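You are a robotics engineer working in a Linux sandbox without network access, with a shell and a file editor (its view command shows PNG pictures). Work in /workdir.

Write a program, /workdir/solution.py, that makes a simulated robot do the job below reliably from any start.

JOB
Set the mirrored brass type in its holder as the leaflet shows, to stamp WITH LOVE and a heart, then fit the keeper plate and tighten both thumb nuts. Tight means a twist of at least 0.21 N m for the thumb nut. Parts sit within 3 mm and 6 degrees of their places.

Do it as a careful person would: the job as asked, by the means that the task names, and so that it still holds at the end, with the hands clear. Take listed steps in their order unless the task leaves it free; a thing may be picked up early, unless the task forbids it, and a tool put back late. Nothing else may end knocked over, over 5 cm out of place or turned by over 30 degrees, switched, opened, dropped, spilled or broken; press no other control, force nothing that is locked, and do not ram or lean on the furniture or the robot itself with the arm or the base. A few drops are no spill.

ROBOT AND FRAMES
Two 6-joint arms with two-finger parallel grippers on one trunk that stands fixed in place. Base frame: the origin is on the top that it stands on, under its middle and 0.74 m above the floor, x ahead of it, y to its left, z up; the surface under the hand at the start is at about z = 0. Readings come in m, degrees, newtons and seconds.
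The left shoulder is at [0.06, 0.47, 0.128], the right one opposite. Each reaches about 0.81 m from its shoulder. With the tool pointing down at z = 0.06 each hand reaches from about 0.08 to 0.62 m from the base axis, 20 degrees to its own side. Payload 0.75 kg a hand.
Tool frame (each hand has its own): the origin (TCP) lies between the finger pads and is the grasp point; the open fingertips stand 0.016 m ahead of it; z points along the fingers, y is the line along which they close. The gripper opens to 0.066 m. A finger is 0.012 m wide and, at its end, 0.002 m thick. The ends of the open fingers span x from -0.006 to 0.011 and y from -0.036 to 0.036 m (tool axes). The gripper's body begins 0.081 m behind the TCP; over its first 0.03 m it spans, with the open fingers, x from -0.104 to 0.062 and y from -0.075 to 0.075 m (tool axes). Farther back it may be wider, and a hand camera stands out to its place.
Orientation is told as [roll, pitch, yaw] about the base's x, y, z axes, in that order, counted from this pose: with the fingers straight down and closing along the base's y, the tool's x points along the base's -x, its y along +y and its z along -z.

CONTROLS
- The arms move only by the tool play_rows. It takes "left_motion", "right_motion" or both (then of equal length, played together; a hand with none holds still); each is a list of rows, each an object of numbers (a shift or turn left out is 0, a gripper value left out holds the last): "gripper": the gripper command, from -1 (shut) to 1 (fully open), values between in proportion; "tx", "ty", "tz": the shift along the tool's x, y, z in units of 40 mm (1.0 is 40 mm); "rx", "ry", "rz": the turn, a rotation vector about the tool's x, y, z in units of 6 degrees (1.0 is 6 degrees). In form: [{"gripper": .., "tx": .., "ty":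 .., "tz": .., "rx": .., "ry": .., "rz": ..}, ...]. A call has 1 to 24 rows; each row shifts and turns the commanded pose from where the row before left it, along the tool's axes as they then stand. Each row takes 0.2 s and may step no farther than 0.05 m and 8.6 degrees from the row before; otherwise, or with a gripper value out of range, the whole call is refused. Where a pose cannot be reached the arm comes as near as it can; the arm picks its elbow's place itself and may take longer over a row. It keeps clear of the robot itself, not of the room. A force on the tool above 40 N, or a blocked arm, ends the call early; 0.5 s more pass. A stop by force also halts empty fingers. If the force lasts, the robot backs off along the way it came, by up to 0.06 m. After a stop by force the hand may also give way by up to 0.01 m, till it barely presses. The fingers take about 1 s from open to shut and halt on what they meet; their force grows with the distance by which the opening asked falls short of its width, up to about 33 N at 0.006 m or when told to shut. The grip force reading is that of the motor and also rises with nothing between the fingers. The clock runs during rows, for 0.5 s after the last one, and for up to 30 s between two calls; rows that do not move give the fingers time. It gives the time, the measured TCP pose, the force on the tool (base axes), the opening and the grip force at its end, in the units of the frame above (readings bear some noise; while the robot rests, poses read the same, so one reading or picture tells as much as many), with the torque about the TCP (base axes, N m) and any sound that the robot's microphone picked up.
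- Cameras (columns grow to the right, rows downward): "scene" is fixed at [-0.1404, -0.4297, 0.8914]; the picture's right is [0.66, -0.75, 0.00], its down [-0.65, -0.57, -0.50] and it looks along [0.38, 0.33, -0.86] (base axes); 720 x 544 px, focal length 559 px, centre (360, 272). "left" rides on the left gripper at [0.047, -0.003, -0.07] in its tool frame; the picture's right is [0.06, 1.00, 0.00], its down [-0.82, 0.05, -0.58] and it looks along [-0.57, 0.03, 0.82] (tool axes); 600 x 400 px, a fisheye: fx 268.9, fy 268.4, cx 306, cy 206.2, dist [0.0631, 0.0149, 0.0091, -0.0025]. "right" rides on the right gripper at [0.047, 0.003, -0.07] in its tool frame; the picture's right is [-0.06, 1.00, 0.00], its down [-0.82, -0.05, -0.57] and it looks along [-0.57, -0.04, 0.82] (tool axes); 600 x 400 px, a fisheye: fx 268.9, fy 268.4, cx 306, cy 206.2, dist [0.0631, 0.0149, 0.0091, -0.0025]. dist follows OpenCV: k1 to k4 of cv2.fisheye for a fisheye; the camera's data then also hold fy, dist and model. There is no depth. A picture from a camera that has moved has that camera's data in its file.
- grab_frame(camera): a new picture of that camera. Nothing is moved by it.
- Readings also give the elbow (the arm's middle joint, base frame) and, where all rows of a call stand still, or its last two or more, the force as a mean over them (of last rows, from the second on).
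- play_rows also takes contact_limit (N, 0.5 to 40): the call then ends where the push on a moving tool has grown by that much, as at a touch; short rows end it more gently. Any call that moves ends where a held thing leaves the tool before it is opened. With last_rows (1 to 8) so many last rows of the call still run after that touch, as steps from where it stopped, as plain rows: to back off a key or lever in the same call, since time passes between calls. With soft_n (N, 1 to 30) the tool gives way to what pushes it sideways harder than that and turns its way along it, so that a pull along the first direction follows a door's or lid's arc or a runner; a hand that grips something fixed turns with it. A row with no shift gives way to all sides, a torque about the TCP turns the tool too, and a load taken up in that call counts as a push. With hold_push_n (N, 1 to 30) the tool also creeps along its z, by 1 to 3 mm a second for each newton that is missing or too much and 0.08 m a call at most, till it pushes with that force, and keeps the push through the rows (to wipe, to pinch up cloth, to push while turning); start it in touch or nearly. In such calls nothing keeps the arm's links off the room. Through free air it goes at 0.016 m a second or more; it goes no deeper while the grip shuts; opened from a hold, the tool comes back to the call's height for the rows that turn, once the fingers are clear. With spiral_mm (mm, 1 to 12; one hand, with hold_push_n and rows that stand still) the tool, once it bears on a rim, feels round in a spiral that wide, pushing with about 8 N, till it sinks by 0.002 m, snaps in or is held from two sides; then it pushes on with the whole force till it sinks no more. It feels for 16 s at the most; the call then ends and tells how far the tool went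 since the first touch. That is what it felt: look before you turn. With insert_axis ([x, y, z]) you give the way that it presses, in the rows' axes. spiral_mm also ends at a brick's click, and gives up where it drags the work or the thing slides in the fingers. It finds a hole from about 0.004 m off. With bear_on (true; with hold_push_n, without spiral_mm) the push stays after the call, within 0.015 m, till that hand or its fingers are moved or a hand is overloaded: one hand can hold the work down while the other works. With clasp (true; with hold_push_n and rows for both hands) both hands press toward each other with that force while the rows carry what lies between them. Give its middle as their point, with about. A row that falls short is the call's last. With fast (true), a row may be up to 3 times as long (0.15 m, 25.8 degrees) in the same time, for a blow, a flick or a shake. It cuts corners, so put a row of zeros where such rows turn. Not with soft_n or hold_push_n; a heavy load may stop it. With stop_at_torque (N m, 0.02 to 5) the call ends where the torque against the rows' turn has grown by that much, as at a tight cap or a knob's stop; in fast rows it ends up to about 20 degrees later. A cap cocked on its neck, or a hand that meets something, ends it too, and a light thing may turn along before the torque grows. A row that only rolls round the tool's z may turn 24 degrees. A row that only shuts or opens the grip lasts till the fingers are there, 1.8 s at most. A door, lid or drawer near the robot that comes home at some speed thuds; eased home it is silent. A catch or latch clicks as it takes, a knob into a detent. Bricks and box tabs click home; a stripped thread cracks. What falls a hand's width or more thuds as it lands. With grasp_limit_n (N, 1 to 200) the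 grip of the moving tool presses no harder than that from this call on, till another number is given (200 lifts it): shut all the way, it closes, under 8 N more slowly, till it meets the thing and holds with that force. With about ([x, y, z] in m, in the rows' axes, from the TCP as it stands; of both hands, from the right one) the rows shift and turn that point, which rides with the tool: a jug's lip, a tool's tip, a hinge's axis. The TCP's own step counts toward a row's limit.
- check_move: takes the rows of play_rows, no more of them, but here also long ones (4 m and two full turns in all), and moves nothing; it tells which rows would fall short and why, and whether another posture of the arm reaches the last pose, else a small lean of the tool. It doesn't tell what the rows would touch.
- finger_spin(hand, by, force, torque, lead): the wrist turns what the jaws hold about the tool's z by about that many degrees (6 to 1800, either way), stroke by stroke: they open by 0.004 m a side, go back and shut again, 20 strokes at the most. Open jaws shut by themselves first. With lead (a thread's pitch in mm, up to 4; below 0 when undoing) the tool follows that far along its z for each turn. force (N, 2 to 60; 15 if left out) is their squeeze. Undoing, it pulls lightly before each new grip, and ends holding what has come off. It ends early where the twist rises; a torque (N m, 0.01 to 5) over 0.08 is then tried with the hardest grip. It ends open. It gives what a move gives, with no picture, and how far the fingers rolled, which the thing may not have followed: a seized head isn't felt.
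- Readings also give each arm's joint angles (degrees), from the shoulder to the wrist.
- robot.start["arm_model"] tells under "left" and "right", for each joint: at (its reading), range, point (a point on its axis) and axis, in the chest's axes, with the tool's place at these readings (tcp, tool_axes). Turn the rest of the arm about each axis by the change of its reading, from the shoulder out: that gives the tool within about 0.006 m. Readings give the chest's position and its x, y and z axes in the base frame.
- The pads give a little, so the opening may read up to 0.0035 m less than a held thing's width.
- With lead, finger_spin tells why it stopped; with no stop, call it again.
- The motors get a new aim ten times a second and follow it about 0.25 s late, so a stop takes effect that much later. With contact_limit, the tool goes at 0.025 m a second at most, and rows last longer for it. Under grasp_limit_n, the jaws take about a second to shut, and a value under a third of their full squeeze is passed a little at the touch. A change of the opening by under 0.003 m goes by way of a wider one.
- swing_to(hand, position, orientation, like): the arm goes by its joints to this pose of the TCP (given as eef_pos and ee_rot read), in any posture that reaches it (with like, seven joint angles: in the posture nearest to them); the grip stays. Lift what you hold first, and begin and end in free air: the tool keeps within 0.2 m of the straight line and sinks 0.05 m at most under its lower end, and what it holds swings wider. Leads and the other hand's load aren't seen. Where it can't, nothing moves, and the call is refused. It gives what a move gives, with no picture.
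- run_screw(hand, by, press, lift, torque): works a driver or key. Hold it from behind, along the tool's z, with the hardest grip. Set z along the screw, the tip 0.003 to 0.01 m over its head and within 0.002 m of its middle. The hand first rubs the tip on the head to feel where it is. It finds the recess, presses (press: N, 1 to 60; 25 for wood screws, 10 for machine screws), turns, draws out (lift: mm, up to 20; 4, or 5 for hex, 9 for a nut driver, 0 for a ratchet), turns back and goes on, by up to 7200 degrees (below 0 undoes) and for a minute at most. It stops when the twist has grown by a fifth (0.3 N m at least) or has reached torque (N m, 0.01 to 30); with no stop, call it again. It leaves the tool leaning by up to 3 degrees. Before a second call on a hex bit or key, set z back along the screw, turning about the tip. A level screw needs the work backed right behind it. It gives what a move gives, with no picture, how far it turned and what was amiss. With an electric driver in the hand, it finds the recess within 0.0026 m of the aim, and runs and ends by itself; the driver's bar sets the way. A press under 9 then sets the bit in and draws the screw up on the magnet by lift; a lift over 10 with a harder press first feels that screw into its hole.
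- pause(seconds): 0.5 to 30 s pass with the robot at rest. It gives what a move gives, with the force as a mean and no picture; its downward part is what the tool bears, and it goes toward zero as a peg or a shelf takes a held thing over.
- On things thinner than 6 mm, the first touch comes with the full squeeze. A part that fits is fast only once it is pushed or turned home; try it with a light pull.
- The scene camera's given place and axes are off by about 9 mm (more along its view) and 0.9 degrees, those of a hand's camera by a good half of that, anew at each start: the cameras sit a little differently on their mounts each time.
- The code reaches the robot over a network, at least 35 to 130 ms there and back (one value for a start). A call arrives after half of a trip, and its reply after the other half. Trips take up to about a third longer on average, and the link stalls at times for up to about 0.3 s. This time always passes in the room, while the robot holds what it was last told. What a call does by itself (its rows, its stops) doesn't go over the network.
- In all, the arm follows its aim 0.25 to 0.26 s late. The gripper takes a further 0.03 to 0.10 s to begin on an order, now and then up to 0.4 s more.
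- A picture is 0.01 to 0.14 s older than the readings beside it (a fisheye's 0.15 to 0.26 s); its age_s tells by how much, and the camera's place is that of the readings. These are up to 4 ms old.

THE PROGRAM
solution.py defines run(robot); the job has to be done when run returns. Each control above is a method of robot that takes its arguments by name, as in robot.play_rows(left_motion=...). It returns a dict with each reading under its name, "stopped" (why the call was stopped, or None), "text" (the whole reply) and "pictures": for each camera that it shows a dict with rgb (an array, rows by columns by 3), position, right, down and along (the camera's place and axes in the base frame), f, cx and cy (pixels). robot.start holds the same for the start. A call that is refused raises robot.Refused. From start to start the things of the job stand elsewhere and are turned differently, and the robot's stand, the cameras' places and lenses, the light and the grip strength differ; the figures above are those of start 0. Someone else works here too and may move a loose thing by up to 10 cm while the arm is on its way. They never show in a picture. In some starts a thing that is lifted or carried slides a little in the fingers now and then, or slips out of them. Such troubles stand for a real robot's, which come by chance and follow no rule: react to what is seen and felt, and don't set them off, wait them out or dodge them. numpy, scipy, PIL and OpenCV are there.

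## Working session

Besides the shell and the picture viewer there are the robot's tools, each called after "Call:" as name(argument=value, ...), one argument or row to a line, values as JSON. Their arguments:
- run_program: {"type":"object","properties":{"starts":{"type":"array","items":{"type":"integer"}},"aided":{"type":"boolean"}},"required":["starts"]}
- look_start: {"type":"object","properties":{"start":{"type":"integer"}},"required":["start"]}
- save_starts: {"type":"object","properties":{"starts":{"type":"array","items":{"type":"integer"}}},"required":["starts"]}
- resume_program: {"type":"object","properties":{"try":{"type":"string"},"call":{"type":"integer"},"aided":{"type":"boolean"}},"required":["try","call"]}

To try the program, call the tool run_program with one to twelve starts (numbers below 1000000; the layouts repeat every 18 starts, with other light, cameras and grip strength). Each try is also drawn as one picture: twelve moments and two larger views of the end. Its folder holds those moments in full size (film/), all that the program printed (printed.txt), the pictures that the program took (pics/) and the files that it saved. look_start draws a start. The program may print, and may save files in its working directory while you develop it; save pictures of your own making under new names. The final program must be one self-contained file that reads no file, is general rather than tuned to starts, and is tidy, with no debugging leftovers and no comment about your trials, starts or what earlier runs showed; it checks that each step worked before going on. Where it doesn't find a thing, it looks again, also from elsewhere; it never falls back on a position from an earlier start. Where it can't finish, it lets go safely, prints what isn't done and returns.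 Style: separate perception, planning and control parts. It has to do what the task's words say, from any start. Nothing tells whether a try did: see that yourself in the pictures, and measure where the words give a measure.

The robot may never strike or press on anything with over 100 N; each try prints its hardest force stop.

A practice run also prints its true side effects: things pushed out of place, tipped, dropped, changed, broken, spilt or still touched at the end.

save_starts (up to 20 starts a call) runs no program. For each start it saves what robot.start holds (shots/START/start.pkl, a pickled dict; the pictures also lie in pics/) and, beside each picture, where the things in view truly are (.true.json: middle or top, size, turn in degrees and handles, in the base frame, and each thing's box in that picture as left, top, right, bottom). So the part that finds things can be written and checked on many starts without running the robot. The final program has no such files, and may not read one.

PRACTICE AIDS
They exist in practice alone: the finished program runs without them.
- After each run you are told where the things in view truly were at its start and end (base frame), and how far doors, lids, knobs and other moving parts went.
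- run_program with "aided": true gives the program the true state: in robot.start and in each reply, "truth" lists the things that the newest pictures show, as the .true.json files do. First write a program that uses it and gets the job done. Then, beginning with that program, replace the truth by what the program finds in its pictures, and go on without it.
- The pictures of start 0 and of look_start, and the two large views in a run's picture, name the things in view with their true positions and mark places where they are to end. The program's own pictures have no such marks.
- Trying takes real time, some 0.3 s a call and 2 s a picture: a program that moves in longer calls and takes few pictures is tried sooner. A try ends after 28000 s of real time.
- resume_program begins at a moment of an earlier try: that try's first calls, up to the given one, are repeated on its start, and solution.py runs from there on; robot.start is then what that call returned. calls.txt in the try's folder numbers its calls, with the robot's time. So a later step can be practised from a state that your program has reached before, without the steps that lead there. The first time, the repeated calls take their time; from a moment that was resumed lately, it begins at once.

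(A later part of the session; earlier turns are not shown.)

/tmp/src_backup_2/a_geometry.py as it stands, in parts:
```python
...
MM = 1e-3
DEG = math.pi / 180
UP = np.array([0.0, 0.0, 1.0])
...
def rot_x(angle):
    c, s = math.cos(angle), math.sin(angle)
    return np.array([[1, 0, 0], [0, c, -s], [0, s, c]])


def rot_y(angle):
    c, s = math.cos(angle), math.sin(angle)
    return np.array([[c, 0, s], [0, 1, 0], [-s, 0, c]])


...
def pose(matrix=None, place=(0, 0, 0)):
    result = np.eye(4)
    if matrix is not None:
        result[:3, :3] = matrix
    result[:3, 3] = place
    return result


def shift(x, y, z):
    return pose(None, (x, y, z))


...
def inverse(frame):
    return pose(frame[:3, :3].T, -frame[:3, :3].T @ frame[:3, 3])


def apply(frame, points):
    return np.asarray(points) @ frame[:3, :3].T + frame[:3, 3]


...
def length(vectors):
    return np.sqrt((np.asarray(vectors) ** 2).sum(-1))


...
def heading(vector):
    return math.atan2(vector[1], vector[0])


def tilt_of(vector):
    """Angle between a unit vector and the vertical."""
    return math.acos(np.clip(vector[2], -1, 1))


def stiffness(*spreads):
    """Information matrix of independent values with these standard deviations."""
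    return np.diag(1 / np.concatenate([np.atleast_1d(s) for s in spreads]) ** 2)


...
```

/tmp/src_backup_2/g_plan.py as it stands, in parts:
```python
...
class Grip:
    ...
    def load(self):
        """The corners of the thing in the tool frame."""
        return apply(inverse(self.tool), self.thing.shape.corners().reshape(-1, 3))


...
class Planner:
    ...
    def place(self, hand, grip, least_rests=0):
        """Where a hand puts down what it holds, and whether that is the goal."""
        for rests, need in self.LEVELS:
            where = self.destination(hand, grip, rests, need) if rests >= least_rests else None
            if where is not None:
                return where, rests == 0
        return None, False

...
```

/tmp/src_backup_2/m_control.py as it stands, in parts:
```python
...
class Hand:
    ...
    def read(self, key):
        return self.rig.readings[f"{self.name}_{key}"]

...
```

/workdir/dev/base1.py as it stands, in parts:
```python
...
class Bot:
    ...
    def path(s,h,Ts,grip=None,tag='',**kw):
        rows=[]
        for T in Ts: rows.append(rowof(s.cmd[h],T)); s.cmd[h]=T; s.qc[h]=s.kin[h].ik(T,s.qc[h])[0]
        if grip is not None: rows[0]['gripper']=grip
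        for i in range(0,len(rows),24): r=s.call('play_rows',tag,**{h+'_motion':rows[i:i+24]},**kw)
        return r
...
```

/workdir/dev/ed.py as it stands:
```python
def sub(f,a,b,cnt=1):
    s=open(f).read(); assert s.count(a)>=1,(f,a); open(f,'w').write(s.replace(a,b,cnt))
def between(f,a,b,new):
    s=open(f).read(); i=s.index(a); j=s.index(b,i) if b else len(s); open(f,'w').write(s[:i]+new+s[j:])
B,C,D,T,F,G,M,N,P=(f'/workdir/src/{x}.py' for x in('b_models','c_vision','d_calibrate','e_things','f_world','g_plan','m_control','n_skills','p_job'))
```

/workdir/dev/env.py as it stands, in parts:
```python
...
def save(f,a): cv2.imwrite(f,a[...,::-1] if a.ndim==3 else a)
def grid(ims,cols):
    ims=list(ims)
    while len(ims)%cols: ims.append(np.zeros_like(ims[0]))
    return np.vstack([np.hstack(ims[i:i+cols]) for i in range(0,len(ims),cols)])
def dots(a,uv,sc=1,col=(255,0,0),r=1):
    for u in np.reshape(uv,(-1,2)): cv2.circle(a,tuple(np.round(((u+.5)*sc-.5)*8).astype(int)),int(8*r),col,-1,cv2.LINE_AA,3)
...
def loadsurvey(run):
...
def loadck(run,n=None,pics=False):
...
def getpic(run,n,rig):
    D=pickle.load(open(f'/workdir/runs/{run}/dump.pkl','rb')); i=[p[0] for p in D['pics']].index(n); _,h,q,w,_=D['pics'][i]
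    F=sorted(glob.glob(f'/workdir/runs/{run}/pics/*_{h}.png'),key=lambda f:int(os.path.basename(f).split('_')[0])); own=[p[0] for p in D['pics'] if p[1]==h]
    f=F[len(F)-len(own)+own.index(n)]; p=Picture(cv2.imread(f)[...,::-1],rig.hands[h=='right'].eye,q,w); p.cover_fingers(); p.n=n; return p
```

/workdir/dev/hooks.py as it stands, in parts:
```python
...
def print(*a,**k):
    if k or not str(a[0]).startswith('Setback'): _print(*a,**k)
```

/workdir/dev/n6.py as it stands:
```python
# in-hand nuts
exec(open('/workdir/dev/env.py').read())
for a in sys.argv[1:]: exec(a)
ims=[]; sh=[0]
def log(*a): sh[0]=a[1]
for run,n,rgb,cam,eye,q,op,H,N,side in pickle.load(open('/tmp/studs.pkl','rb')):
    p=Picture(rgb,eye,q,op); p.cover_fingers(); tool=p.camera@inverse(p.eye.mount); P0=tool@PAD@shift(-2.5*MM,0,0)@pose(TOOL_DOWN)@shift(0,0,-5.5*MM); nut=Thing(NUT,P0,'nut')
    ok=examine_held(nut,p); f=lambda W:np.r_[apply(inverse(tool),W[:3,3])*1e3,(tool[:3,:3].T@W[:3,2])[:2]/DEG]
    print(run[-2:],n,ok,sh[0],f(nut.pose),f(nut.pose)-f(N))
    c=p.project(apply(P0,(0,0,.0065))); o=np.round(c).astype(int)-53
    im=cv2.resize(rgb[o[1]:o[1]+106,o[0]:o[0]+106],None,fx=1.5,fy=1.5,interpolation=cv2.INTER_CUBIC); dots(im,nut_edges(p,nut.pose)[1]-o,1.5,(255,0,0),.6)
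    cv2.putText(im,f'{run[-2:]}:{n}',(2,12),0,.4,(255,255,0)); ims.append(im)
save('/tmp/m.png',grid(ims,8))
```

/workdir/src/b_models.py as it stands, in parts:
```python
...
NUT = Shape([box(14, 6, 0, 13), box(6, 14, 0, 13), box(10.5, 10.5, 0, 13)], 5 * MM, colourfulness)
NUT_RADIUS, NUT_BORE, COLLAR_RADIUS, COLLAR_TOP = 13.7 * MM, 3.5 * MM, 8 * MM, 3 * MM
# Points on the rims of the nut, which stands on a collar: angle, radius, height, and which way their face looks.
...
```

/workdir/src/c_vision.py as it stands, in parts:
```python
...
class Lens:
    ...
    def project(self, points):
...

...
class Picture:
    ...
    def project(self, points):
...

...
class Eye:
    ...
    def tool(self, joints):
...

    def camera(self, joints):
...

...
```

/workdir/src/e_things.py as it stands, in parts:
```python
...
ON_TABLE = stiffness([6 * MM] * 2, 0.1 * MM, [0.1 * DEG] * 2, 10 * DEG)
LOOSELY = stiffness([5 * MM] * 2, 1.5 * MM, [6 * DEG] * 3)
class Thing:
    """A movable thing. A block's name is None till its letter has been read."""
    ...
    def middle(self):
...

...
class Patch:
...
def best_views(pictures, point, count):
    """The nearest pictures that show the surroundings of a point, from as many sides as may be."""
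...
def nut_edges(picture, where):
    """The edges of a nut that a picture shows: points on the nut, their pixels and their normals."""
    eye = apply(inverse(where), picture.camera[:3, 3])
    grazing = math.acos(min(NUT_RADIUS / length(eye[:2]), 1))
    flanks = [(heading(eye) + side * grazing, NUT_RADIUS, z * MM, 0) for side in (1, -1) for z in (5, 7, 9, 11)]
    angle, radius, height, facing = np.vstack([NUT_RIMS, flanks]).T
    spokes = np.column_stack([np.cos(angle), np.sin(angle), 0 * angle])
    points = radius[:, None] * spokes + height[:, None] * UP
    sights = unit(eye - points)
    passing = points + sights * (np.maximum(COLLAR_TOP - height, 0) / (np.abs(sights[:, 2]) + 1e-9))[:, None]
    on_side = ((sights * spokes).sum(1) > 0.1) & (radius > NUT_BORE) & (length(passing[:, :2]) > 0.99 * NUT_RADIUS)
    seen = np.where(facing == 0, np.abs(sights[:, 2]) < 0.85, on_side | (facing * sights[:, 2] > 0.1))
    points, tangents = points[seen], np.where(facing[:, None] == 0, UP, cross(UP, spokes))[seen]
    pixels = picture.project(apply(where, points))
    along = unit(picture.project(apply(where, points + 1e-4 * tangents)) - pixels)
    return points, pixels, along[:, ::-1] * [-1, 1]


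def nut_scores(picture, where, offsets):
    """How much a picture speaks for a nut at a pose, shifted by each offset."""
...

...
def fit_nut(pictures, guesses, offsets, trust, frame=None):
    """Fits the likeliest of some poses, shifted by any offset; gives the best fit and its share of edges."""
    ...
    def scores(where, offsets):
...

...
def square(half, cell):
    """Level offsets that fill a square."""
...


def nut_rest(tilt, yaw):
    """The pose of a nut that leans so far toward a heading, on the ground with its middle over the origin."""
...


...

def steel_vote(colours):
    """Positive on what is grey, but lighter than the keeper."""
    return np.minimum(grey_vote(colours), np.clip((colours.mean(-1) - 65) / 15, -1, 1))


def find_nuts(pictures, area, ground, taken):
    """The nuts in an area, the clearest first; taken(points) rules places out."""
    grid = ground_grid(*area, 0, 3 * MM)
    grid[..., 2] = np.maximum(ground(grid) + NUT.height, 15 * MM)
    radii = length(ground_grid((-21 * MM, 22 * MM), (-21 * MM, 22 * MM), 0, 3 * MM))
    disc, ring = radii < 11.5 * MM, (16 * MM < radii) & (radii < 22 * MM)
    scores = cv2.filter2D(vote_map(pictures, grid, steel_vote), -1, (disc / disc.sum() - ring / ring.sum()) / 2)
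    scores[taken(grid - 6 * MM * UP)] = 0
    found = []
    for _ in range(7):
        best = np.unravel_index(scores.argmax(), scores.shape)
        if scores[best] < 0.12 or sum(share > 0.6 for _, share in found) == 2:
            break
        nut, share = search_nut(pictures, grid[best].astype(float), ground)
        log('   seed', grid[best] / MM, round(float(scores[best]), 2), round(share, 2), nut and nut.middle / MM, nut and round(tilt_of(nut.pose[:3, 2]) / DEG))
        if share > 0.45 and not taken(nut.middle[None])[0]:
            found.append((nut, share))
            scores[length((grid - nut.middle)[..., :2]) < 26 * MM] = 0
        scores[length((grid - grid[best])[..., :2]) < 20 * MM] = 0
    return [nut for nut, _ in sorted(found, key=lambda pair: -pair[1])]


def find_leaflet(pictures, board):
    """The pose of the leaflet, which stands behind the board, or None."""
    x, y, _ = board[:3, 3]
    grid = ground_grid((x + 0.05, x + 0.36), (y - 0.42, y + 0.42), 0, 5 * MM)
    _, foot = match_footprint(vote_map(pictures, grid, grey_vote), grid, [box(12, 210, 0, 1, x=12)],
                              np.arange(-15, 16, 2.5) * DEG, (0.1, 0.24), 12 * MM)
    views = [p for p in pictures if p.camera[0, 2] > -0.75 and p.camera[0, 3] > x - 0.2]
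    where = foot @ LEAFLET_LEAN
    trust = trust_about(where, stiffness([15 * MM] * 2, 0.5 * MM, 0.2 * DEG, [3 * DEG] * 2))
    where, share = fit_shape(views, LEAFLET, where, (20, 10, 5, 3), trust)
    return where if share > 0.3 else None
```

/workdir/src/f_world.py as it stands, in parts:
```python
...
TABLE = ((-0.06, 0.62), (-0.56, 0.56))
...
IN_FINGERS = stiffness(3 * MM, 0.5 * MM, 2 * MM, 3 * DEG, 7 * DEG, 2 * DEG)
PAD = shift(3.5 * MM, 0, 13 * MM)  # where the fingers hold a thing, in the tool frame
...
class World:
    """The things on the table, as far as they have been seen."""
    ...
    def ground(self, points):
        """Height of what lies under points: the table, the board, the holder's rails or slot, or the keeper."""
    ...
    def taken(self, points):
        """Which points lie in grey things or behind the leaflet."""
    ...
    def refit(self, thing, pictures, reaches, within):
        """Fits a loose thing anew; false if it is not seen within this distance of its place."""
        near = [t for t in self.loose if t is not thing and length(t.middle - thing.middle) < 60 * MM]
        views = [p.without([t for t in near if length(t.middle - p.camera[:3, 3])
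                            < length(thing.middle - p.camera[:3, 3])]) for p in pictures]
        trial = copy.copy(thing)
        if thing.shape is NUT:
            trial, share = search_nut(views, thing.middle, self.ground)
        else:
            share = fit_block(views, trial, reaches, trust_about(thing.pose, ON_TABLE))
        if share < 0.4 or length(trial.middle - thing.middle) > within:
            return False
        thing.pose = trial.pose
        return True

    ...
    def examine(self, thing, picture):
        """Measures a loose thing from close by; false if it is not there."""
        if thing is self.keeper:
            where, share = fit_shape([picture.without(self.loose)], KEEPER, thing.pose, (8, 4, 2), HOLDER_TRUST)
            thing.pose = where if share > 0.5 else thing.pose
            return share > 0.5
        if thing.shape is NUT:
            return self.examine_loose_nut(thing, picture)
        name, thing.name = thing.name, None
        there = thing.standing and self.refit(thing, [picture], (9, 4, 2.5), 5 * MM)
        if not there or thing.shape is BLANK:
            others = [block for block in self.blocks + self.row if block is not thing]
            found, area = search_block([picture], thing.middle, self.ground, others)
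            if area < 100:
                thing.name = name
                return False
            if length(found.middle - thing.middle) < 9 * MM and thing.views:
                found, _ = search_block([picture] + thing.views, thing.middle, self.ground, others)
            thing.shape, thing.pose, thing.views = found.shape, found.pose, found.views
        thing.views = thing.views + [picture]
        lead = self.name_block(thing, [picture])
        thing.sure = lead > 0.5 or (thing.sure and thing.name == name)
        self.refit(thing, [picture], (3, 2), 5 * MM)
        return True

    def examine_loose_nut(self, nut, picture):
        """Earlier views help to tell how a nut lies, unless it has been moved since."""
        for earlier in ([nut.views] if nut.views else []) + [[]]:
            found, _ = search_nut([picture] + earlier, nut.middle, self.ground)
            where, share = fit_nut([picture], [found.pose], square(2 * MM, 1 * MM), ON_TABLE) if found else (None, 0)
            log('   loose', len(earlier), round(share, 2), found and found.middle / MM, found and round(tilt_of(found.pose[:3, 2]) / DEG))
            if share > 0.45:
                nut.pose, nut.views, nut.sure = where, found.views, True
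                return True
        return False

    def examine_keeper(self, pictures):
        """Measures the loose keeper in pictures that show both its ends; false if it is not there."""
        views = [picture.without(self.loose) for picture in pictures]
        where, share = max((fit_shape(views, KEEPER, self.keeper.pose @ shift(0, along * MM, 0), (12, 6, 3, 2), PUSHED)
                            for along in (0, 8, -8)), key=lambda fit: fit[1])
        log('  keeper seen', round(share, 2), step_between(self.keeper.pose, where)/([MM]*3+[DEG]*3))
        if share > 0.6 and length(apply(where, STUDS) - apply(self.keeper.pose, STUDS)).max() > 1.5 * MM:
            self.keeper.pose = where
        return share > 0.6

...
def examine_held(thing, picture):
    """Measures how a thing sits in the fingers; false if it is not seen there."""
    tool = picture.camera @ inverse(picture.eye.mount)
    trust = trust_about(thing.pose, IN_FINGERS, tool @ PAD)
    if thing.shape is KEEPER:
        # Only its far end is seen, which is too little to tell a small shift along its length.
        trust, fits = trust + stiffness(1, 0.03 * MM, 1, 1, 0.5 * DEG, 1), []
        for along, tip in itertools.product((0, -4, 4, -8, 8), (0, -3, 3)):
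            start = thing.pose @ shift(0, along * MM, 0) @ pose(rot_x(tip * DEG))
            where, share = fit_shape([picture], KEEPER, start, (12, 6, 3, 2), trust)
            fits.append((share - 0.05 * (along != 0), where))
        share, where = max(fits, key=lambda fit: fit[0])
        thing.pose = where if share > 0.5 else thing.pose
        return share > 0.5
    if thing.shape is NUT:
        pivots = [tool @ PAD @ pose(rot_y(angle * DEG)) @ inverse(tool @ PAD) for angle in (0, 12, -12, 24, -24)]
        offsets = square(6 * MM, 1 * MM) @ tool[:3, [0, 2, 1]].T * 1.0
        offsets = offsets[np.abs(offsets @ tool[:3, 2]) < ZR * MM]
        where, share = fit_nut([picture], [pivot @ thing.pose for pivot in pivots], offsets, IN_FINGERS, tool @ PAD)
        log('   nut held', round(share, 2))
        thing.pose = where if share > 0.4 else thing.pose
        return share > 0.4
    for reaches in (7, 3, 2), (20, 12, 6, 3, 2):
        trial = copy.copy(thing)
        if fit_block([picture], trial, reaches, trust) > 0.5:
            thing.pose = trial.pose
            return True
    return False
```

View /tmp/m.png

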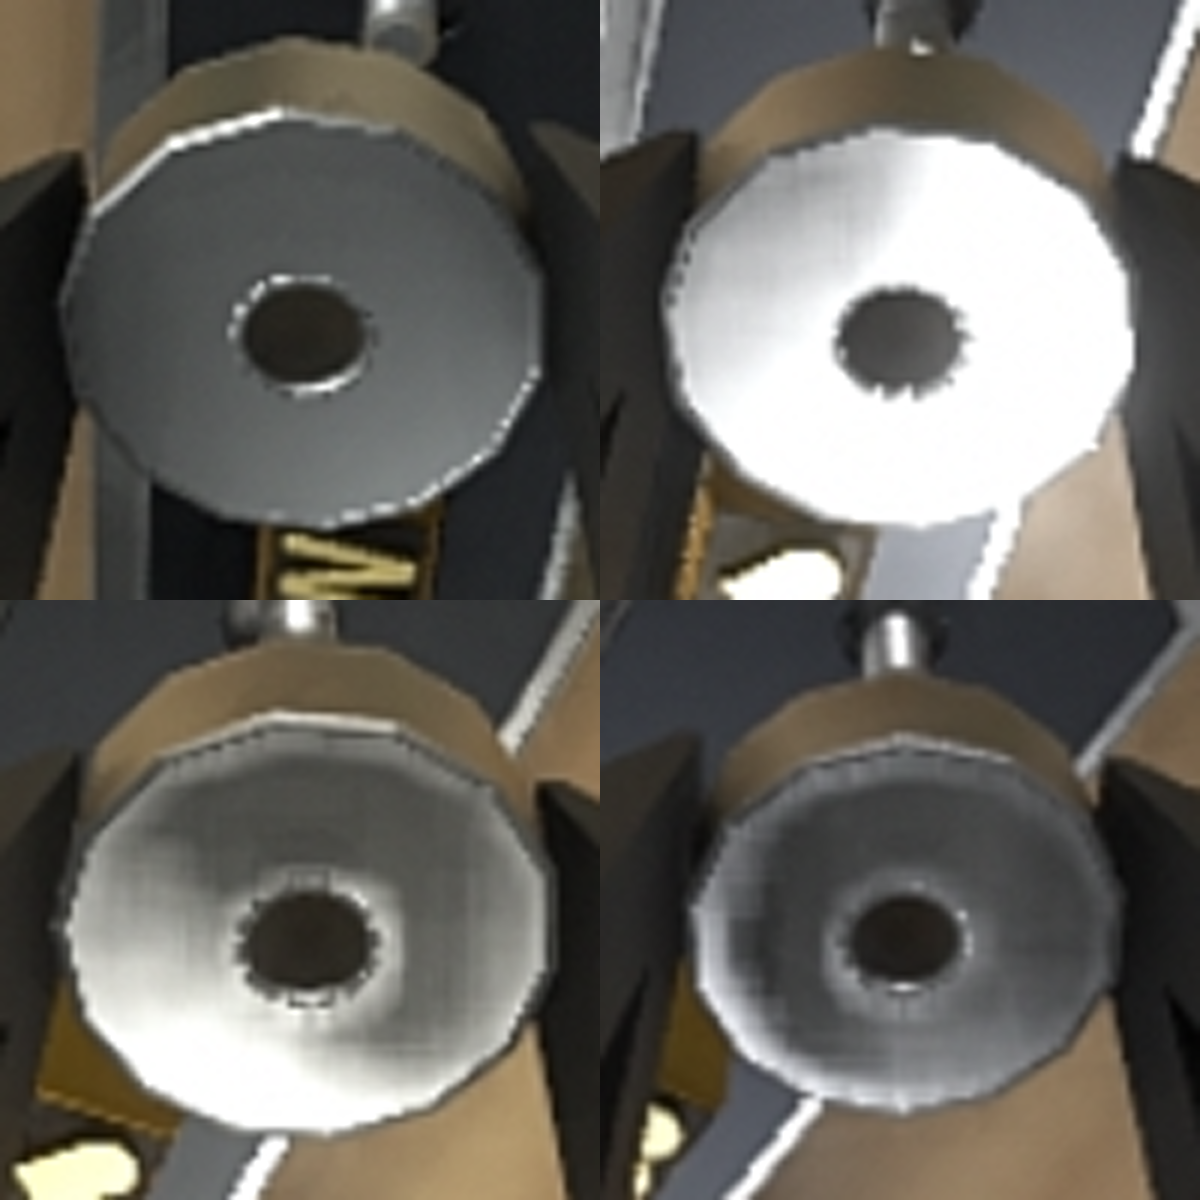

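```bash
cd /workdir; cat > /tmp/e3.py <<'E'
exec(open('/workdir/dev/ed.py').read())
sub(B,'13.7 * MM, 3.5 * MM, 8 * MM','13.7 * MM, 3.3 * MM, 8 * MM')
sub(T,'''    seen = np.where(facing == 0, np.abs(sights[:, 2]) < 0.85, on_side | (facing * sights[:, 2] > 0.1))
''','''    on_face = facing * sights[:, 2] > 0.1
    points -= 0.5 * MM * spokes * (on_side & on_face)[:, None]  # the inner edge of a chamfer shows best
    seen = np.where(facing == 0, np.abs(sights[:, 2]) < 0.85, on_side | on_face)
''')
between(F,'''        pivots = [tool''','''        log('   nut held''','''        pad = tool @ PAD
        guesses = [pad @ pose(rot_y(angle * DEG)) @ inverse(pad) @ thing.pose for angle in (0, 14, -14, 28, -28)]
        offsets = np.arange(-8, 9)[:, None] * MM * tool[:3, 0]
        where, share = fit_nut([picture], guesses, offsets, IN_FINGERS + stiffness([1] * 3, [2 * DEG] * 3), pad)
''')
sub(F,'ZR=2.5\n','')
E
python3 /tmp/e3.py; python3 dev/n6.py | awk '{print}' | cut -c1-100; sed -n 110,181p src/a_geometry.py | head -30
```

```text
36 277 True 0.72 [ 1.54  0.06 19.38 -1.48  0.32] [ 0.48 -0.09 -0.35 -1.02  2.12]
36 351 True 0.94 [ 2.36 -0.05 18.32 -0.41  0.13] [ 0.26 -0.01 -0.14 -0.15  1.73]
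38 354 True 0.73 [ 0.33 -0.07 18.43 -1.11  0.92] [ 0.31  0.21 -0.30 -1.43 -0.44]
38 434 True 0.67 [-0.63 -0.03 16.78  0.24 -0.06] [ 0.42 -0.03 -0.22 -2.38 -0.15]
40 364 True 0.78 [ 1.29 -0.04 19.40 -1.91 -0.33] [ 0.07  0.05  0.12 -1.69 -0.95]
40 472 True 0.89 [ 1.23 -0.10 18.51 -0.31  0.03] [ 0.12 -0.07  0.02 -0.67  0.45]
41 380 True 0.83 [ 0.86 -0.17 18.82 -1.63  0.59] [ 0.22  0.18 -0.11 -1.89 -1.44]
41 479 True 0.98 [ 1.71  0.02 17.95 -1.05 -0.07] [ 0.65 -0.12 -0.62 -2.01  1.64]
42 578 True 0.89 [ 2.05 -0.06 18.10 -1.82  0.16] [ 0.47 -0.02 -0.45 -2.70 -0.25]
42 661 True 0.76 [ 2.29 -0.00 19.33 -1.76  0.36] [ 0.50 -0.10 -0.63  0.03 -0.36]
43 321 True 0.91 [ 2.96 -0.09 16.01 -0.31  0.42] [ 1.33 -0.02 -1.30 -2.60  1.93]
44 266 True 0.89 [ 2.59  0.06 18.37 -1.42  0.47] [ 0.47  0.08 -0.49 -1.66  1.04]
44 365 True 0.78 [ 1.85 -0.02 19.99 -1.40  0.02] [ 0.45  0.19 -0.54  0.70 -0.34]
45 321 True 0.77 [ 2.42 -0.01 19.26 -1.00  0.65] [-0.13  0.17  0.22 -1.07  0.32]
45 397 True 0.91 [ 1.65  0.07 16.09 -1.26  0.23] [ 0.64 -0.09 -0.46 -2.73  0.48]
46 499 True 0.8 [ 0.83 -0.16 19.36 -1.25  0.99] [ 0.37  0.03 -0.50  0.66  0.44]
46 576 True 1.0 [ 1.62 -0.03 18.32 -1.04  0.01] [ 0.18 -0.14 -0.12 -1.55  0.42]
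47 332 True 0.71 [ 2.50 -0.15 19.43 -0.52  1.06] [ 0.11  0.12 -0.19  1.44 -0.09]
47 413 True 0.83 [ 2.51 -0.04 18.26 -0.26  0.20] [ 0.52 -0.09 -0.48 -1.04  1.38]
48 338 True 0.83 [ 1.60  0.15 18.11 -1.90 -0.24] [-0.06 -0.09  0.28 -2.06 -0.04]
48 417 True 0.8 [ 0.68 -0.13 19.36 -1.39  0.69] [ 0.12  0.02 -0.14  0.93  0.06]
49 314 True 0.84 [ 1.59 -0.02 19.93 -1.75  0.67] [-0.67  0.25  1.00 -0.21 -0.09]
49 403 True 0.89 [ 0.61  0.15 16.72 -0.69 -0.27] [ 0.71 -0.03 -0.48 -3.11 -0.29]
50 327 True 0.78 [-2.37 -0.27 17.68 -0.48  0.61] [ 0.90  0.17 -0.93 -2.98  0.65]
50 375 True 0.72 [ 3.66 -0.12 17.80 -0.28  0.26] [ 1.06  0.10 -1.24 -2.04 -1.49]
51 534 False 0.3 [ 1.00 -0.00 18.50  0.00 -0.00] [ 0.00  0.00  0.00  0.00  0.00]
51 567 True 0.89 [ 1.37 -0.04 18.61 -0.96  0.46] [-0.20 -0.07  0.12  0.27  0.27]
51 609 True 0.91 [ 2.45 -0.06 17.99 -0.74  0.52] [ 0.59 -0.01 -0.76 -0.95  0.45]
52 387 True 0.82 [ 0.29  0.00 18.27 -1.27  0.74] [ 0.22  0.03 -0.28 -1.63  0.38]
52 471 True 0.85 [ 0.74  0.01 17.39 -0.99  0.39] [ 0.21 -0.31 -0.09 -1.41  2.86]
53 331 True 0.73 [ 0.45 -0.04 18.63 -0.32 -0.47] [ 0.16  0.05  0.18 -1.55 -1.62]
53 412 True 0.83 [ 2.16 -0.05 19.59 -0.57  0.32] [ 0.30 -0.17 -0.21 -0.45  2.28]
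55 303 True 0.81 [-2.30 -0.09 19.54 -0.99  0.39] [ 0.15 -0.13  0.04 -1.49  0.85]
55 393 True 0.87 [ 4.78 -0.05 17.14 -0.27  0.10] [ 1.63 -0.02 -1.03 -2.80 -0.21]
57 366 True 0.72 [ 2.33  0.03 19.55 -0.44 -0.84] [ 0.36  0.00 -0.68  1.42  0.43]
57 457 True 0.94 [ 1.79 -0.03 18.07 -0.70  0.07] [ 0.70 -0.13 -0.64 -1.41  1.82]
61 333 True 1.0 [ 2.02 -0.03 17.00 -1.16 -0.04] [ 0.66 -0.10 -0.70 -1.94 -0.03]
61 430 True 0.75 [ 0.47 -0.03 19.91 -1.71  0.34] [-0.85  0.24  0.85 -0.40  0.26]

def heading(vector):
    return math.atan2(vector[1], vector[0])


def tilt_of(vector):
    """Angle between a unit vector and the vertical."""
    return math.acos(np.clip(vector[2], -1, 1))


def stiffness(*spreads):
    """Information matrix of independent values with these standard deviations."""
    return np.diag(1 / np.concatenate([np.atleast_1d(s) for s in spreads]) ** 2)


TOOL_DOWN = np.diag([-1.0, 1.0, -1.0])


def tool_pose(place, yaw=0.0, pitch=0.0, roll=0.0):
    """A tool pose from the angles in which the robot tells orientations."""
    return pose(rot_z(yaw) @ rot_y(pitch) @ rot_x(roll) @ TOOL_DOWN, place)


class Linkage:
    """The six-joint arm as its motors see it: waist, shoulder, elbow and a spherical wrist."""

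    def __init__(self, start, hand):
        model = start["arm_model"][hand]
        chest = pose(np.array(start["chest axes"]).T, start["chest position"])
        points, tcp = apply(chest, model["point"]), apply(chest, model["tcp"])
```

```bash
cd /workdir; ls /tmp/sv_* | wc -l; cat > dev/n8.py <<'E'
# nuts in surveys
exec(open('/workdir/dev/env.py').read())
for a in sys.argv[1:]:
    if '=' in a: exec(a)
S=[]
def log(*a):
    if 'seed' in a[0]: S.append(a)
for run in [a for a in sys.argv[1:] if '=' not in a] or sorted(os.path.basename(f)[3:-4] for f in glob.glob('/tmp/sv_*.pkl')):
    eyes,P,ps,W,T=loadsurvey(run); S.clear()
    w=World(ps,find_leaflet(P,ps['board']),[apply(e.base,e.linkage.shoulder) for e in eyes.values()]); t0=time.process_time(); N=find_nuts(P,TABLE,w.ground,w.taken)
    out=[]; TN={k:t for k,t in T.items() if k[:3]=='nut'}
    for a in S:
        k=min(TN,key=lambda k:length(apply(W,TN[k]['centre'])-a[1]*MM)); t=TN[k]; e=length((apply(W,t['centre'])*1e3-a[4])[:2]) if a[4] is not None else 999
        out.append(f"{a[2]:.2f}/{a[3]:.2f}"+(f" e{e:.1f} {a[5]}/{t['tilt']}" if e<20 else ' -'))
    print(run,len(N),f'{time.process_time()-t0:.0f}s',' | '.join(out),flush=True)
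E
timeout 570 python3 dev/n8.py
```

```text
21
005_start10 5 8s 0.95/0.77 e0.2 0/0 | 0.60/0.50 e4.8 156/0 | 0.50/0.55 - | 0.45/0.49 - | 0.44/0.66 -
005_start11 2 5s 0.92/0.79 e0.2 0/0 | 0.79/0.76 e0.1 0/0
005_start3 2 4s 0.68/0.65 e0.1 0/0 | 0.53/0.69 e0.7 36/36
005_start5 2 4s 0.87/0.83 e0.3 0/0 | 0.65/0.79 e0.3 32/34
005_start7 2 5s 0.93/0.73 e0.2 0/0 | 0.92/0.73 e0.3 0/0
007_start2 2 5s 0.87/0.75 e1.4 0/0 | 0.74/0.80 e2.4 6/0
007_start9 2 4s 0.94/0.76 e0.3 0/0 | 0.94/0.78 e0.6 0/0
008_start15 2 4s 0.77/0.77 e0.4 3/0 | 0.59/0.73 e2.4 0/0
008_start16 6 6s 0.87/0.81 e1.3 0/0 | 0.52/0.54 e1.6 0/16 | 0.29/0.51 - | 0.28/0.48 - | 0.27/0.43 - | 0.26/0.54 - | 0.26/0.61 -
008_start6 2 3s 0.76/0.76 e0.6 0/0 | 0.65/0.62 e1.2 0/0
018_start30 2 3s 0.94/0.69 e0.8 0/0 | 0.86/0.84 e0.2 0/0
018_start33 2 3s 0.91/0.82 e1.6 0/0 | 0.67/0.83 e4.1 0/0
028_start36 2 3s 0.93/0.82 e0.1 0/0 | 0.73/0.72 e0.2 0/0
028_start37 2 4s 0.97/0.70 e0.2 0/0 | 0.70/0.75 e0.1 12/16
028_start38 2 3s 0.89/0.72 e1.4 0/0 | 0.78/0.71 e2.1 0/0
028_start39 2 3s 0.67/0.74 e0.3 0/0 | 0.65/0.72 e1.6 145/36
028_start40 2 4s 0.93/0.78 e0.2 0/0 | 0.88/0.72 e0.5 0/0
028_start41 2 4s 0.91/0.85 e0.1 0/0 | 0.73/0.72 e0.2 30/34
028_start42 2 3s 0.94/0.77 e0.4 0/0 | 0.71/0.77 e0.6 0/0
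028_start43 2 3s 0.89/0.81 e0.2 0/0 | 0.87/0.84 e0.5 0/0
028_start44 3 4s 0.88/0.82 e0.1 0/0 | 0.84/0.50 e1.2 73/44 | 0.66/0.70 -
```

```bash
cd /workdir; cat > dev/n9.py <<'E'
# cache of nut search cases: surveys (true and false seeds), hovers
exec(open('/workdir/dev/env.py').read())
import re
def log(*a): pass
C=[]; _sn=search_nut
def pack(V): 
    V=[copy.copy(v) for v in V]
    for v in V: v.__dict__.pop('grain',None)
    return V
for run in sorted(os.path.basename(f)[3:-4] for f in glob.glob('/tmp/sv_*.pkl')):
    eyes,P,ps,W,T=loadsurvey(run); TN=[t for k,t in T.items() if k[:3]=='nut']
    w=World(ps,find_leaflet(P,ps['board']),[apply(e.base,e.linkage.shoulder) for e in eyes.values()]); S=[]
    def search_nut(pictures,seed,ground): S.append(seed); return None,0
    find_nuts(P,TABLE,w.ground,w.taken); bad=0
    for s in S:
        t=min(TN,key=lambda t:length(apply(W,t['centre'])-s)); e=length((apply(W,t['centre'])-s)[:2])
        if e>.02:
            bad+=1
            if bad>1: continue
        C.append(dict(tag='S '+run,views=pack(best_views(P,s,4)),seed=s,w=w,truth=(apply(W,t['centre']),t['tilt']) if e<.02 else None))
pickle.dump(C,open('/tmp/nutS.pkl','wb')); print(len(C)); C=[]
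for d in sorted(glob.glob('/workdir/runs/02[89]_start*')):
    run=os.path.basename(d); L=open(d+'/log.txt').read().split('\n'); k=0
    for l in L:
        if ('approach nut' in l or 'nut is not where' in l) and k<(3 if run[-2:]!='51' else 20):
            k+=1; n=int(l[1:].split(' ')[0]); rig,w=loadck(run,n-1); p=getpic(run,n,rig); tool=p.camera@inverse(p.eye.mount)
            nut=min(w.nuts,key=lambda t:length((t.middle-tool[:3,3])[:2]))
            C.append(dict(tag=f'H {run} {n}',views=pack([p]),seed=nut.middle,w=w,truth=(nut.middle,round(tilt_of(nut.pose[:3,2])/DEG))))
pickle.dump(C,open('/tmp/nutH.pkl','wb')); print(len(C))
E
timeout 570 python3 dev/n9.py
cat > dev/n10.py <<'E'
exec(open('/workdir/dev/env.py').read())
for a in sys.argv[2:]: exec(a)
ims=[]; good=[]
for c in pickle.load(open(f'/tmp/nut{sys.argv[1]}.pkl','rb')):
    nut,sh=search_nut(c['views'],c['seed'],c['w'].ground); t=c['truth']
    if nut is None: continue
    sc=np.mean([nut_scores(v,nut.pose,np.zeros((1,3))) for v in nut.views]); tl=round(tilt_of(nut.pose[:3,2])/DEG)
    e=length((t[0]-nut.middle)[:2])*1e3 if t else 0
    if t and e<4.5 and abs(tl-t[1])<8: good.append((sh,sc))
    else:
        print(c['tag'],f'{sh:.2f} {sc:.2f}',tl,(f'/{t[1]} e{e:.1f}' if t else 'false'),len(nut.views))
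        if t and len(ims)<48:
          for p in nut.views:
            u=p.project(nut.middle); o=np.round(u).astype(int)-40
            im=cv2.resize(cv2.getRectSubPix(p.rgb,(80,80),tuple(o+39.5)),None,fx=2,fy=2,interpolation=cv2.INTER_CUBIC); dots(im,nut_edges(p,nut.pose)[1]-o,2,(255,0,0),.6); cv2.putText(im,c['tag'][-8:],(2,12),0,.4,(255,255,0)); ims.append(im)
    for v in c['views']: v.__dict__.pop('grain',None)
print(len(good),np.percentile(good,[0,5,25,50,100],axis=0).T)
if ims: save('/tmp/m.png',grid(ims,8))
E
timeout 300 python3 dev/n10.py S
```

```text
63
S 005_start10 0.50 0.12 156 /0 e4.8 4
S 005_start10 0.55 0.35 35 false 4
S 005_start11 0.58 0.30 39 false 4
S 005_start3 0.41 0.22 22 false 4
S 005_start5 0.54 0.18 38 false 4
S 005_start7 0.61 0.32 163 false 2
S 007_start2 0.45 0.39 34 false 1
S 007_start9 0.45 0.38 35 false 1
S 008_start15 0.64 0.32 158 false 1
S 008_start16 0.54 0.26 0 /16 e1.6 4
S 008_start16 0.51 0.25 43 false 4
S 008_start6 0.41 0.04 38 false 4
S 018_start30 0.56 0.18 180 false 1
S 018_start33 0.79 0.21 19 false 1
S 028_start36 0.41 0.09 147 false 2
S 028_start37 0.80 0.40 18 false 1
S 028_start38 0.52 0.31 50 false 4
S 028_start39 0.72 0.28 145 /36 e1.6 4
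S 028_start39 0.38 0.18 52 false 4
S 028_start40 0.45 0.35 145 false 4
S 028_start41 0.68 0.36 159 false 1
S 028_start43 0.77 0.32 160 false 1
S 028_start44 0.50 0.04 73 /44 e1.2 4
S 028_start44 0.70 0.34 158 false 1
38 [[ 0.62  0.68  0.72  0.76  0.85]
 [ 0.23  0.32  0.38  0.45  0.60]]Traceback (most recent call last):
  File "/workdir/dev/n9.py", line 29, in <module>
    pickle.dump(C,open('/tmp/nutH.pkl','wb')); print(len(C))
    ~~~~~~~~~~~^^^^^^^^^^^^^^^^^^^^^^^^^^^^^^
_pickle.PicklingError: Can't pickle <function <genexpr>.<lambda> at 0x7fa4cf50d4e0>: attribute lookup <genexpr>.<lambda> on __main__ failed
```

View /tmp/m.png

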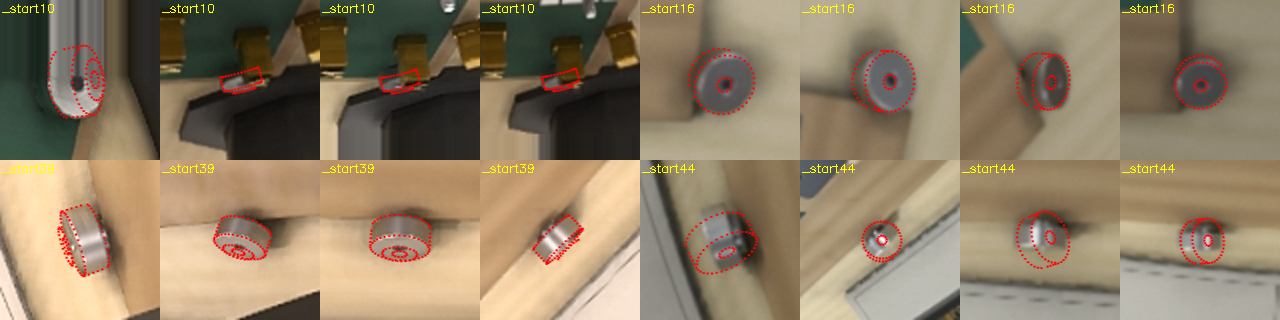

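```bash
cd /workdir; python3 - <<'E'
s=open('/workdir/dev/n9.py').read()
s=s.replace("for run in sorted(os.path.basename(f)[3:-4] for f in glob.glob('/tmp/sv_*.pkl')):","for run in []:").replace("pickle.dump(C,open('/tmp/nutS.pkl','wb')); ","")
s=s.replace("            C.append(dict(tag=f'H","            w.loose=w.row=w.fitted=w.tight=[]; w.travel={}\n            C.append(dict(tag=f'H")
open('/workdir/dev/n9b.py','w').write(s)
E
timeout 400 python3 dev/n9b.py; timeout 300 python3 dev/n10.py H
```

```text
0
59
H 028_start40 358 0.67 0.44 21 /0 e2.5 1
H 028_start40 452 0.70 0.52 18 /0 e2.2 1
H 028_start41 374 0.80 0.52 18 /0 e1.7 1
H 028_start42 655 0.78 0.52 13 /0 e1.6 1
H 028_start43 443 0.32 0.11 69 /0 e4.0 1
H 028_start43 501 0.55 0.20 111 /0 e12.4 1
H 028_start44 245 0.77 0.46 13 /0 e1.9 1
H 029_start47 313 0.85 0.41 14 /0 e0.9 1
H 029_start49 308 0.72 0.43 11 /0 e1.9 1
H 029_start49 396 0.95 0.50 8 /0 e0.8 1
H 029_start50 294 0.39 0.22 127 /0 e15.3 1
H 029_start50 307 0.77 0.47 39 /0 e2.1 1
H 029_start51 478 0.56 0.05 90 /0 e9.2 1
H 029_start51 488 0.61 0.16 90 /0 e6.4 1
H 029_start51 498 0.67 0.09 90 /0 e2.7 1
H 029_start51 513 0.60 0.28 90 /0 e2.2 1
H 029_start51 528 0.56 0.27 90 /0 e3.7 1
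H 029_start51 730 0.68 0.47 180 /0 e0.4 1
H 029_start52 381 0.76 0.50 17 /0 e3.0 1
H 029_start52 464 0.74 0.58 18 /0 e2.1 1
H 029_start53 310 0.76 0.58 37 /0 e2.3 1
H 029_start55 297 0.72 0.56 24 /0 e3.2 1
H 029_start57 346 0.96 0.50 33 /0 e2.2 1
H 029_start57 348 0.98 0.47 34 /9 e1.6 1
H 029_start57 360 0.75 0.47 16 /0 e7.5 1
H 029_start61 423 0.66 0.57 15 /0 e0.5 1
33 [[ 0.68  0.71  0.78  0.88  1.00]
 [ 0.34  0.42  0.47  0.51  0.65]]
```

View /tmp/m.png

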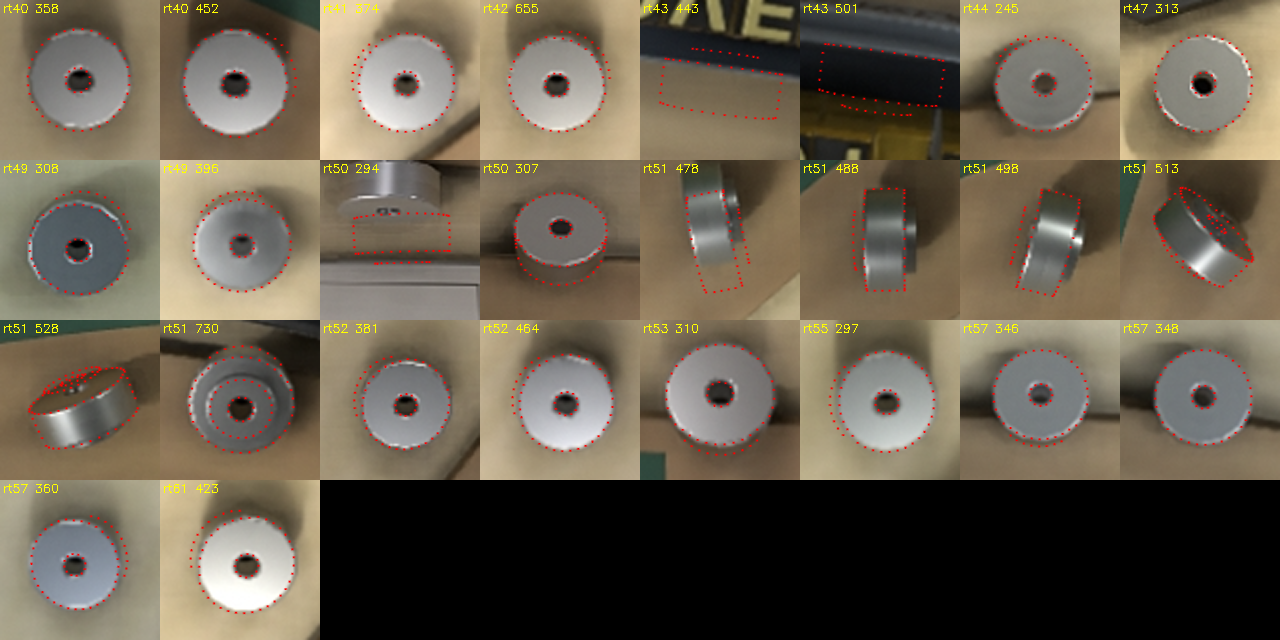

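```bash
cd /workdir; cat > /tmp/e4.py <<'E'
exec(open('/workdir/dev/ed.py').read())
between(T,'def search_nut(','def steel_vote','''def flipped(where):
    """The pose of a nut that has been turned over in its place."""
    return where @ pose(rot_x(180 * DEG), NUT.height * UP)


def search_nut(pictures, seed, ground):
    """The nut round a seed, however it lies, and the share of its edges that fit."""
    def fit(rests, centre, offsets, trust):
        places = centre + offsets
        places[:, 2] = ground(places)
        origin = places[len(places) // 2]
        return fit_nut(views, [shift(*origin) @ rest for rest in rests], places - origin, trust)

    views = best_views(pictures, seed, 4)
    if len(views) < 2:
        return None, 0.0
    where, _ = fit([nut_rest(tilt, yaw) for tilt in np.arange(0, 181, 18) * DEG
                    for yaw in np.linspace(0, 360 * DEG, 1 + round(17 * math.sin(tilt)), endpoint=False)],
                   seed, square(14 * MM, 2 * MM), LOOSELY)
    where, share = fit_nut(views, [where, flipped(where)], np.arange(-3, 4)[:, None] * MM * where[:3, 2], LOOSELY)
    # On level ground it stands, lies on its rim or lies upside down.
    nut, tilt = Thing(NUT, where, "nut"), tilt_of(where[:3, 2])
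    level = round(tilt / (90 * DEG)) * 90 * DEG
    if abs(tilt - level) < 8 * DEG:
        where, settled = fit([nut_rest(level, heading(where[:3, 2]))], nut.middle, square(2 * MM, 1 * MM), ON_TABLE)
        nut.pose = where if settled > share - 0.15 else nut.pose
    return nut, share


''')
between(T,'''    found = []
    for _ in range(7):''','def find_leaflet','''    found = []
    for _ in range(6):
        best = np.unravel_index(scores.argmax(), scores.shape)
        if scores[best] < 0.25 or sum(merit > 1.35 for merit, _ in found) == 2:
            break
        nut, share = search_nut(pictures, grid[best].astype(float), ground)
        log('   seed', grid[best] / MM, round(float(scores[best]), 2), round(share, 2), nut and nut.middle / MM, nut and round(tilt_of(nut.pose[:3, 2]) / DEG))
        if scores[best] + share > 0.95 and share > 0.45 and not taken(nut.middle[None])[0]:
            found.append((scores[best] + share, nut))
            scores[length((grid - nut.middle)[..., :2]) < 24 * MM] = 0
        scores[length((grid - grid[best])[..., :2]) < 20 * MM] = 0
    return [nut for _, nut in sorted(found, key=lambda pair: -pair[0])]


''')
sub(F,'''            trial, share = search_nut(views, thing.middle, self.ground)
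''','''            trial.pose, share = fit_nut(views, [thing.pose], square(within, 1 * MM), ON_TABLE)
''')
between(F,'''            return self.examine_loose_nut''','''        name, thing.name =''','''            # From straight above, a nut tells which side is up, but hardly how it leans.
            guesses = [thing.pose] + [flipped(thing.pose)] * bool(abs(thing.pose[2, 2]) > 0.7)
            where, share = fit_nut([picture], guesses, square(12 * MM, 1.5 * MM), ON_TABLE)
            log('   loose', round(share, 2), round(tilt_of(thing.pose[:3, 2]) / DEG), round(tilt_of(where[:3, 2]) / DEG))
            thing.pose = where if share > 0.55 else thing.pose
            return share > 0.55
''')
between(F,'    def examine_loose_nut','    def examine_keeper','')
E
python3 /tmp/e4.py; cat > dev/n11.py <<'E'
exec(open('/workdir/dev/env.py').read())
for a in sys.argv[1:]: exec(a)
for c in pickle.load(open(f'/tmp/nutH.pkl','rb')):
    m,t=c['truth']; p=c['views'][0]
    if t>5: continue
    P0=shift(*m[:2],c['w'].ground(m)); r=[]
    for g in P0,flipped(P0):
        W,sh=fit_nut([p],[g],square(12*MM,1.5*MM),ON_TABLE); r+=[sh,nut_scores(p,W,np.zeros((1,3)))[0]]
        if g is P0: e=length((W[:3,3]-m)[:2])*1e3
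    print(c['tag'][-6:],np.array(r),f'{e:.1f} d={r[0]+r[1]-r[2]-r[3]:.2f}',end=' | ' if len(r) else '\n'); p.__dict__.pop('grain')
E
python3 dev/n11.py | sed 's/ | /\n/g' | paste - - ; timeout 300 python3 dev/n10.py S | grep -v false
```

```text
36 271 [ 0.67  0.51  0.41  0.29] 0.2 d=0.48	36 345 [ 0.76  0.49  0.39  0.23] 0.8 d=0.63
38 348 [ 0.68  0.45  0.31  0.24] 0.3 d=0.58	38 428 [ 0.61  0.49  0.37  0.30] 0.5 d=0.45
40 358 [ 0.55  0.45  0.32  0.29] 0.7 d=0.40	40 452 [ 0.57  0.56  0.39  0.42] 0.2 d=0.31
40 465 [ 0.75  0.47  0.35  0.28] 0.7 d=0.59	41 374 [ 0.62  0.50  0.43  0.37] 0.2 d=0.33
41 461 [ 0.74  0.54  0.36  0.32] 0.9 d=0.58	42 572 [ 0.81  0.55  0.63  0.37] 0.5 d=0.37
42 655 [ 0.62  0.52  0.44  0.32] 1.2 d=0.39	43 315 [ 0.76  0.43  0.44  0.27] 0.6 d=0.48
43 443 [ 0.03 -0.24  0.15 -0.25] 16.1 d=-0.10	43 501 [ 0.18 -0.15  0.11 -0.27] 12.6 d=0.19
44 245 [ 0.56  0.36  0.33  0.26] 1.5 d=0.33	44 260 [ 0.54  0.51  0.33  0.30] 3.5 d=0.43
45 315 [ 0.59  0.46  0.41  0.30] 0.3 d=0.35	45 391 [ 0.74  0.45  0.27  0.27] 0.4 d=0.65
46 466 [ 1.00  0.54  0.40  0.38] 0.7 d=0.75	46 480 [ 1.00  0.55  0.57  0.40] 0.8 d=0.58
46 492 [ 0.83  0.63  0.51  0.48] 0.6 d=0.48	47 313 [ 0.85  0.41  0.50  0.26] 0.6 d=0.50
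47 326 [ 0.66  0.51  0.34  0.32] 0.5 d=0.51	47 407 [ 0.78  0.49  0.47  0.31] 0.8 d=0.48
48 332 [ 0.54  0.45  0.39  0.25] 0.2 d=0.34	48 411 [ 0.72  0.44  0.45  0.29] 1.0 d=0.43
49 308 [ 0.55  0.46  0.46  0.28] 0.4 d=0.26	49 386 [ 0.66  0.45  0.37  0.26] 0.2 d=0.48
49 396 [ 0.72  0.44  0.46  0.25] 0.1 d=0.44	50 294 [ 0.23 -0.05  0.35 -0.07] 3.8 d=-0.10
50 307 [ 0.42  0.23  0.29  0.13] 3.4 d=0.22	50 320 [ 0.68  0.54  0.40  0.31] 0.9 d=0.51
51 464 [ 0.73  0.50  0.40  0.35] 0.3 d=0.48	51 478 [ 0.11 -0.04  0.23 -0.12] 12.6 d=-0.04
51 488 [ 0.18 -0.06  0.18 -0.17] 11.0 d=0.12	51 498 [ 0.14 -0.10  0.17 -0.08] 12.9 d=-0.04
51 513 [ 0.23 -0.08  0.17 -0.14] 6.5 d=0.12	51 528 [ 0.24 -0.09  0.17 -0.09] 5.6 d=0.08
51 561 [ 0.71  0.47  0.41  0.28] 0.7 d=0.48	51 589 [ 0.69  0.47  0.42  0.29] 1.6 d=0.45
51 603 [ 0.76  0.46  0.33  0.26] 0.9 d=0.63	51 730 [ 0.79  0.41  0.68  0.47] 0.9 d=0.05
52 381 [ 0.63  0.48  0.47  0.33] 1.5 d=0.30	52 464 [ 0.59  0.57  0.33  0.43] 0.4 d=0.39
53 310 [ 0.59  0.58  0.34  0.35] 1.2 d=0.47	53 325 [ 0.67  0.54  0.45  0.37] 0.8 d=0.39
55 297 [ 0.60  0.55  0.39  0.40] 2.6 d=0.36	55 374 [ 0.69  0.65  0.38  0.52] 0.1 d=0.43
57 346 [ 0.58  0.40  0.42  0.27] 1.1 d=0.28	57 360 [ 0.58  0.47  0.43  0.29] 9.3 d=0.32
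61 327 [ 0.83  0.51  0.44  0.34] 0.5 d=0.56	61 409 [ 0.75  0.52  0.36  0.28] 1.0 d=0.62
61 423 [ 0.69  0.58  0.51  0.41] 1.1 d=0.35	
S 005_start10 0.46 nan 155 /0 e5.1 0
S 028_start39 0.71 nan 145 /36 e1.6 0
S 028_start44 0.49 nan 73 /44 e0.9 0
39 [[ 0.65  0.67  0.74  0.79  0.85]
 [  nan   nan   nan   nan   nan]]
numpy/_core/fromnumeric.py:3860: RuntimeWarning: Mean of empty slice.
  return _methods._mean(a, axis=axis, dtype=dtype,
numpy/_core/_methods.py:144: RuntimeWarning: invalid value encountered in scalar divide
  ret = ret.dtype.type(ret / rcount)
```

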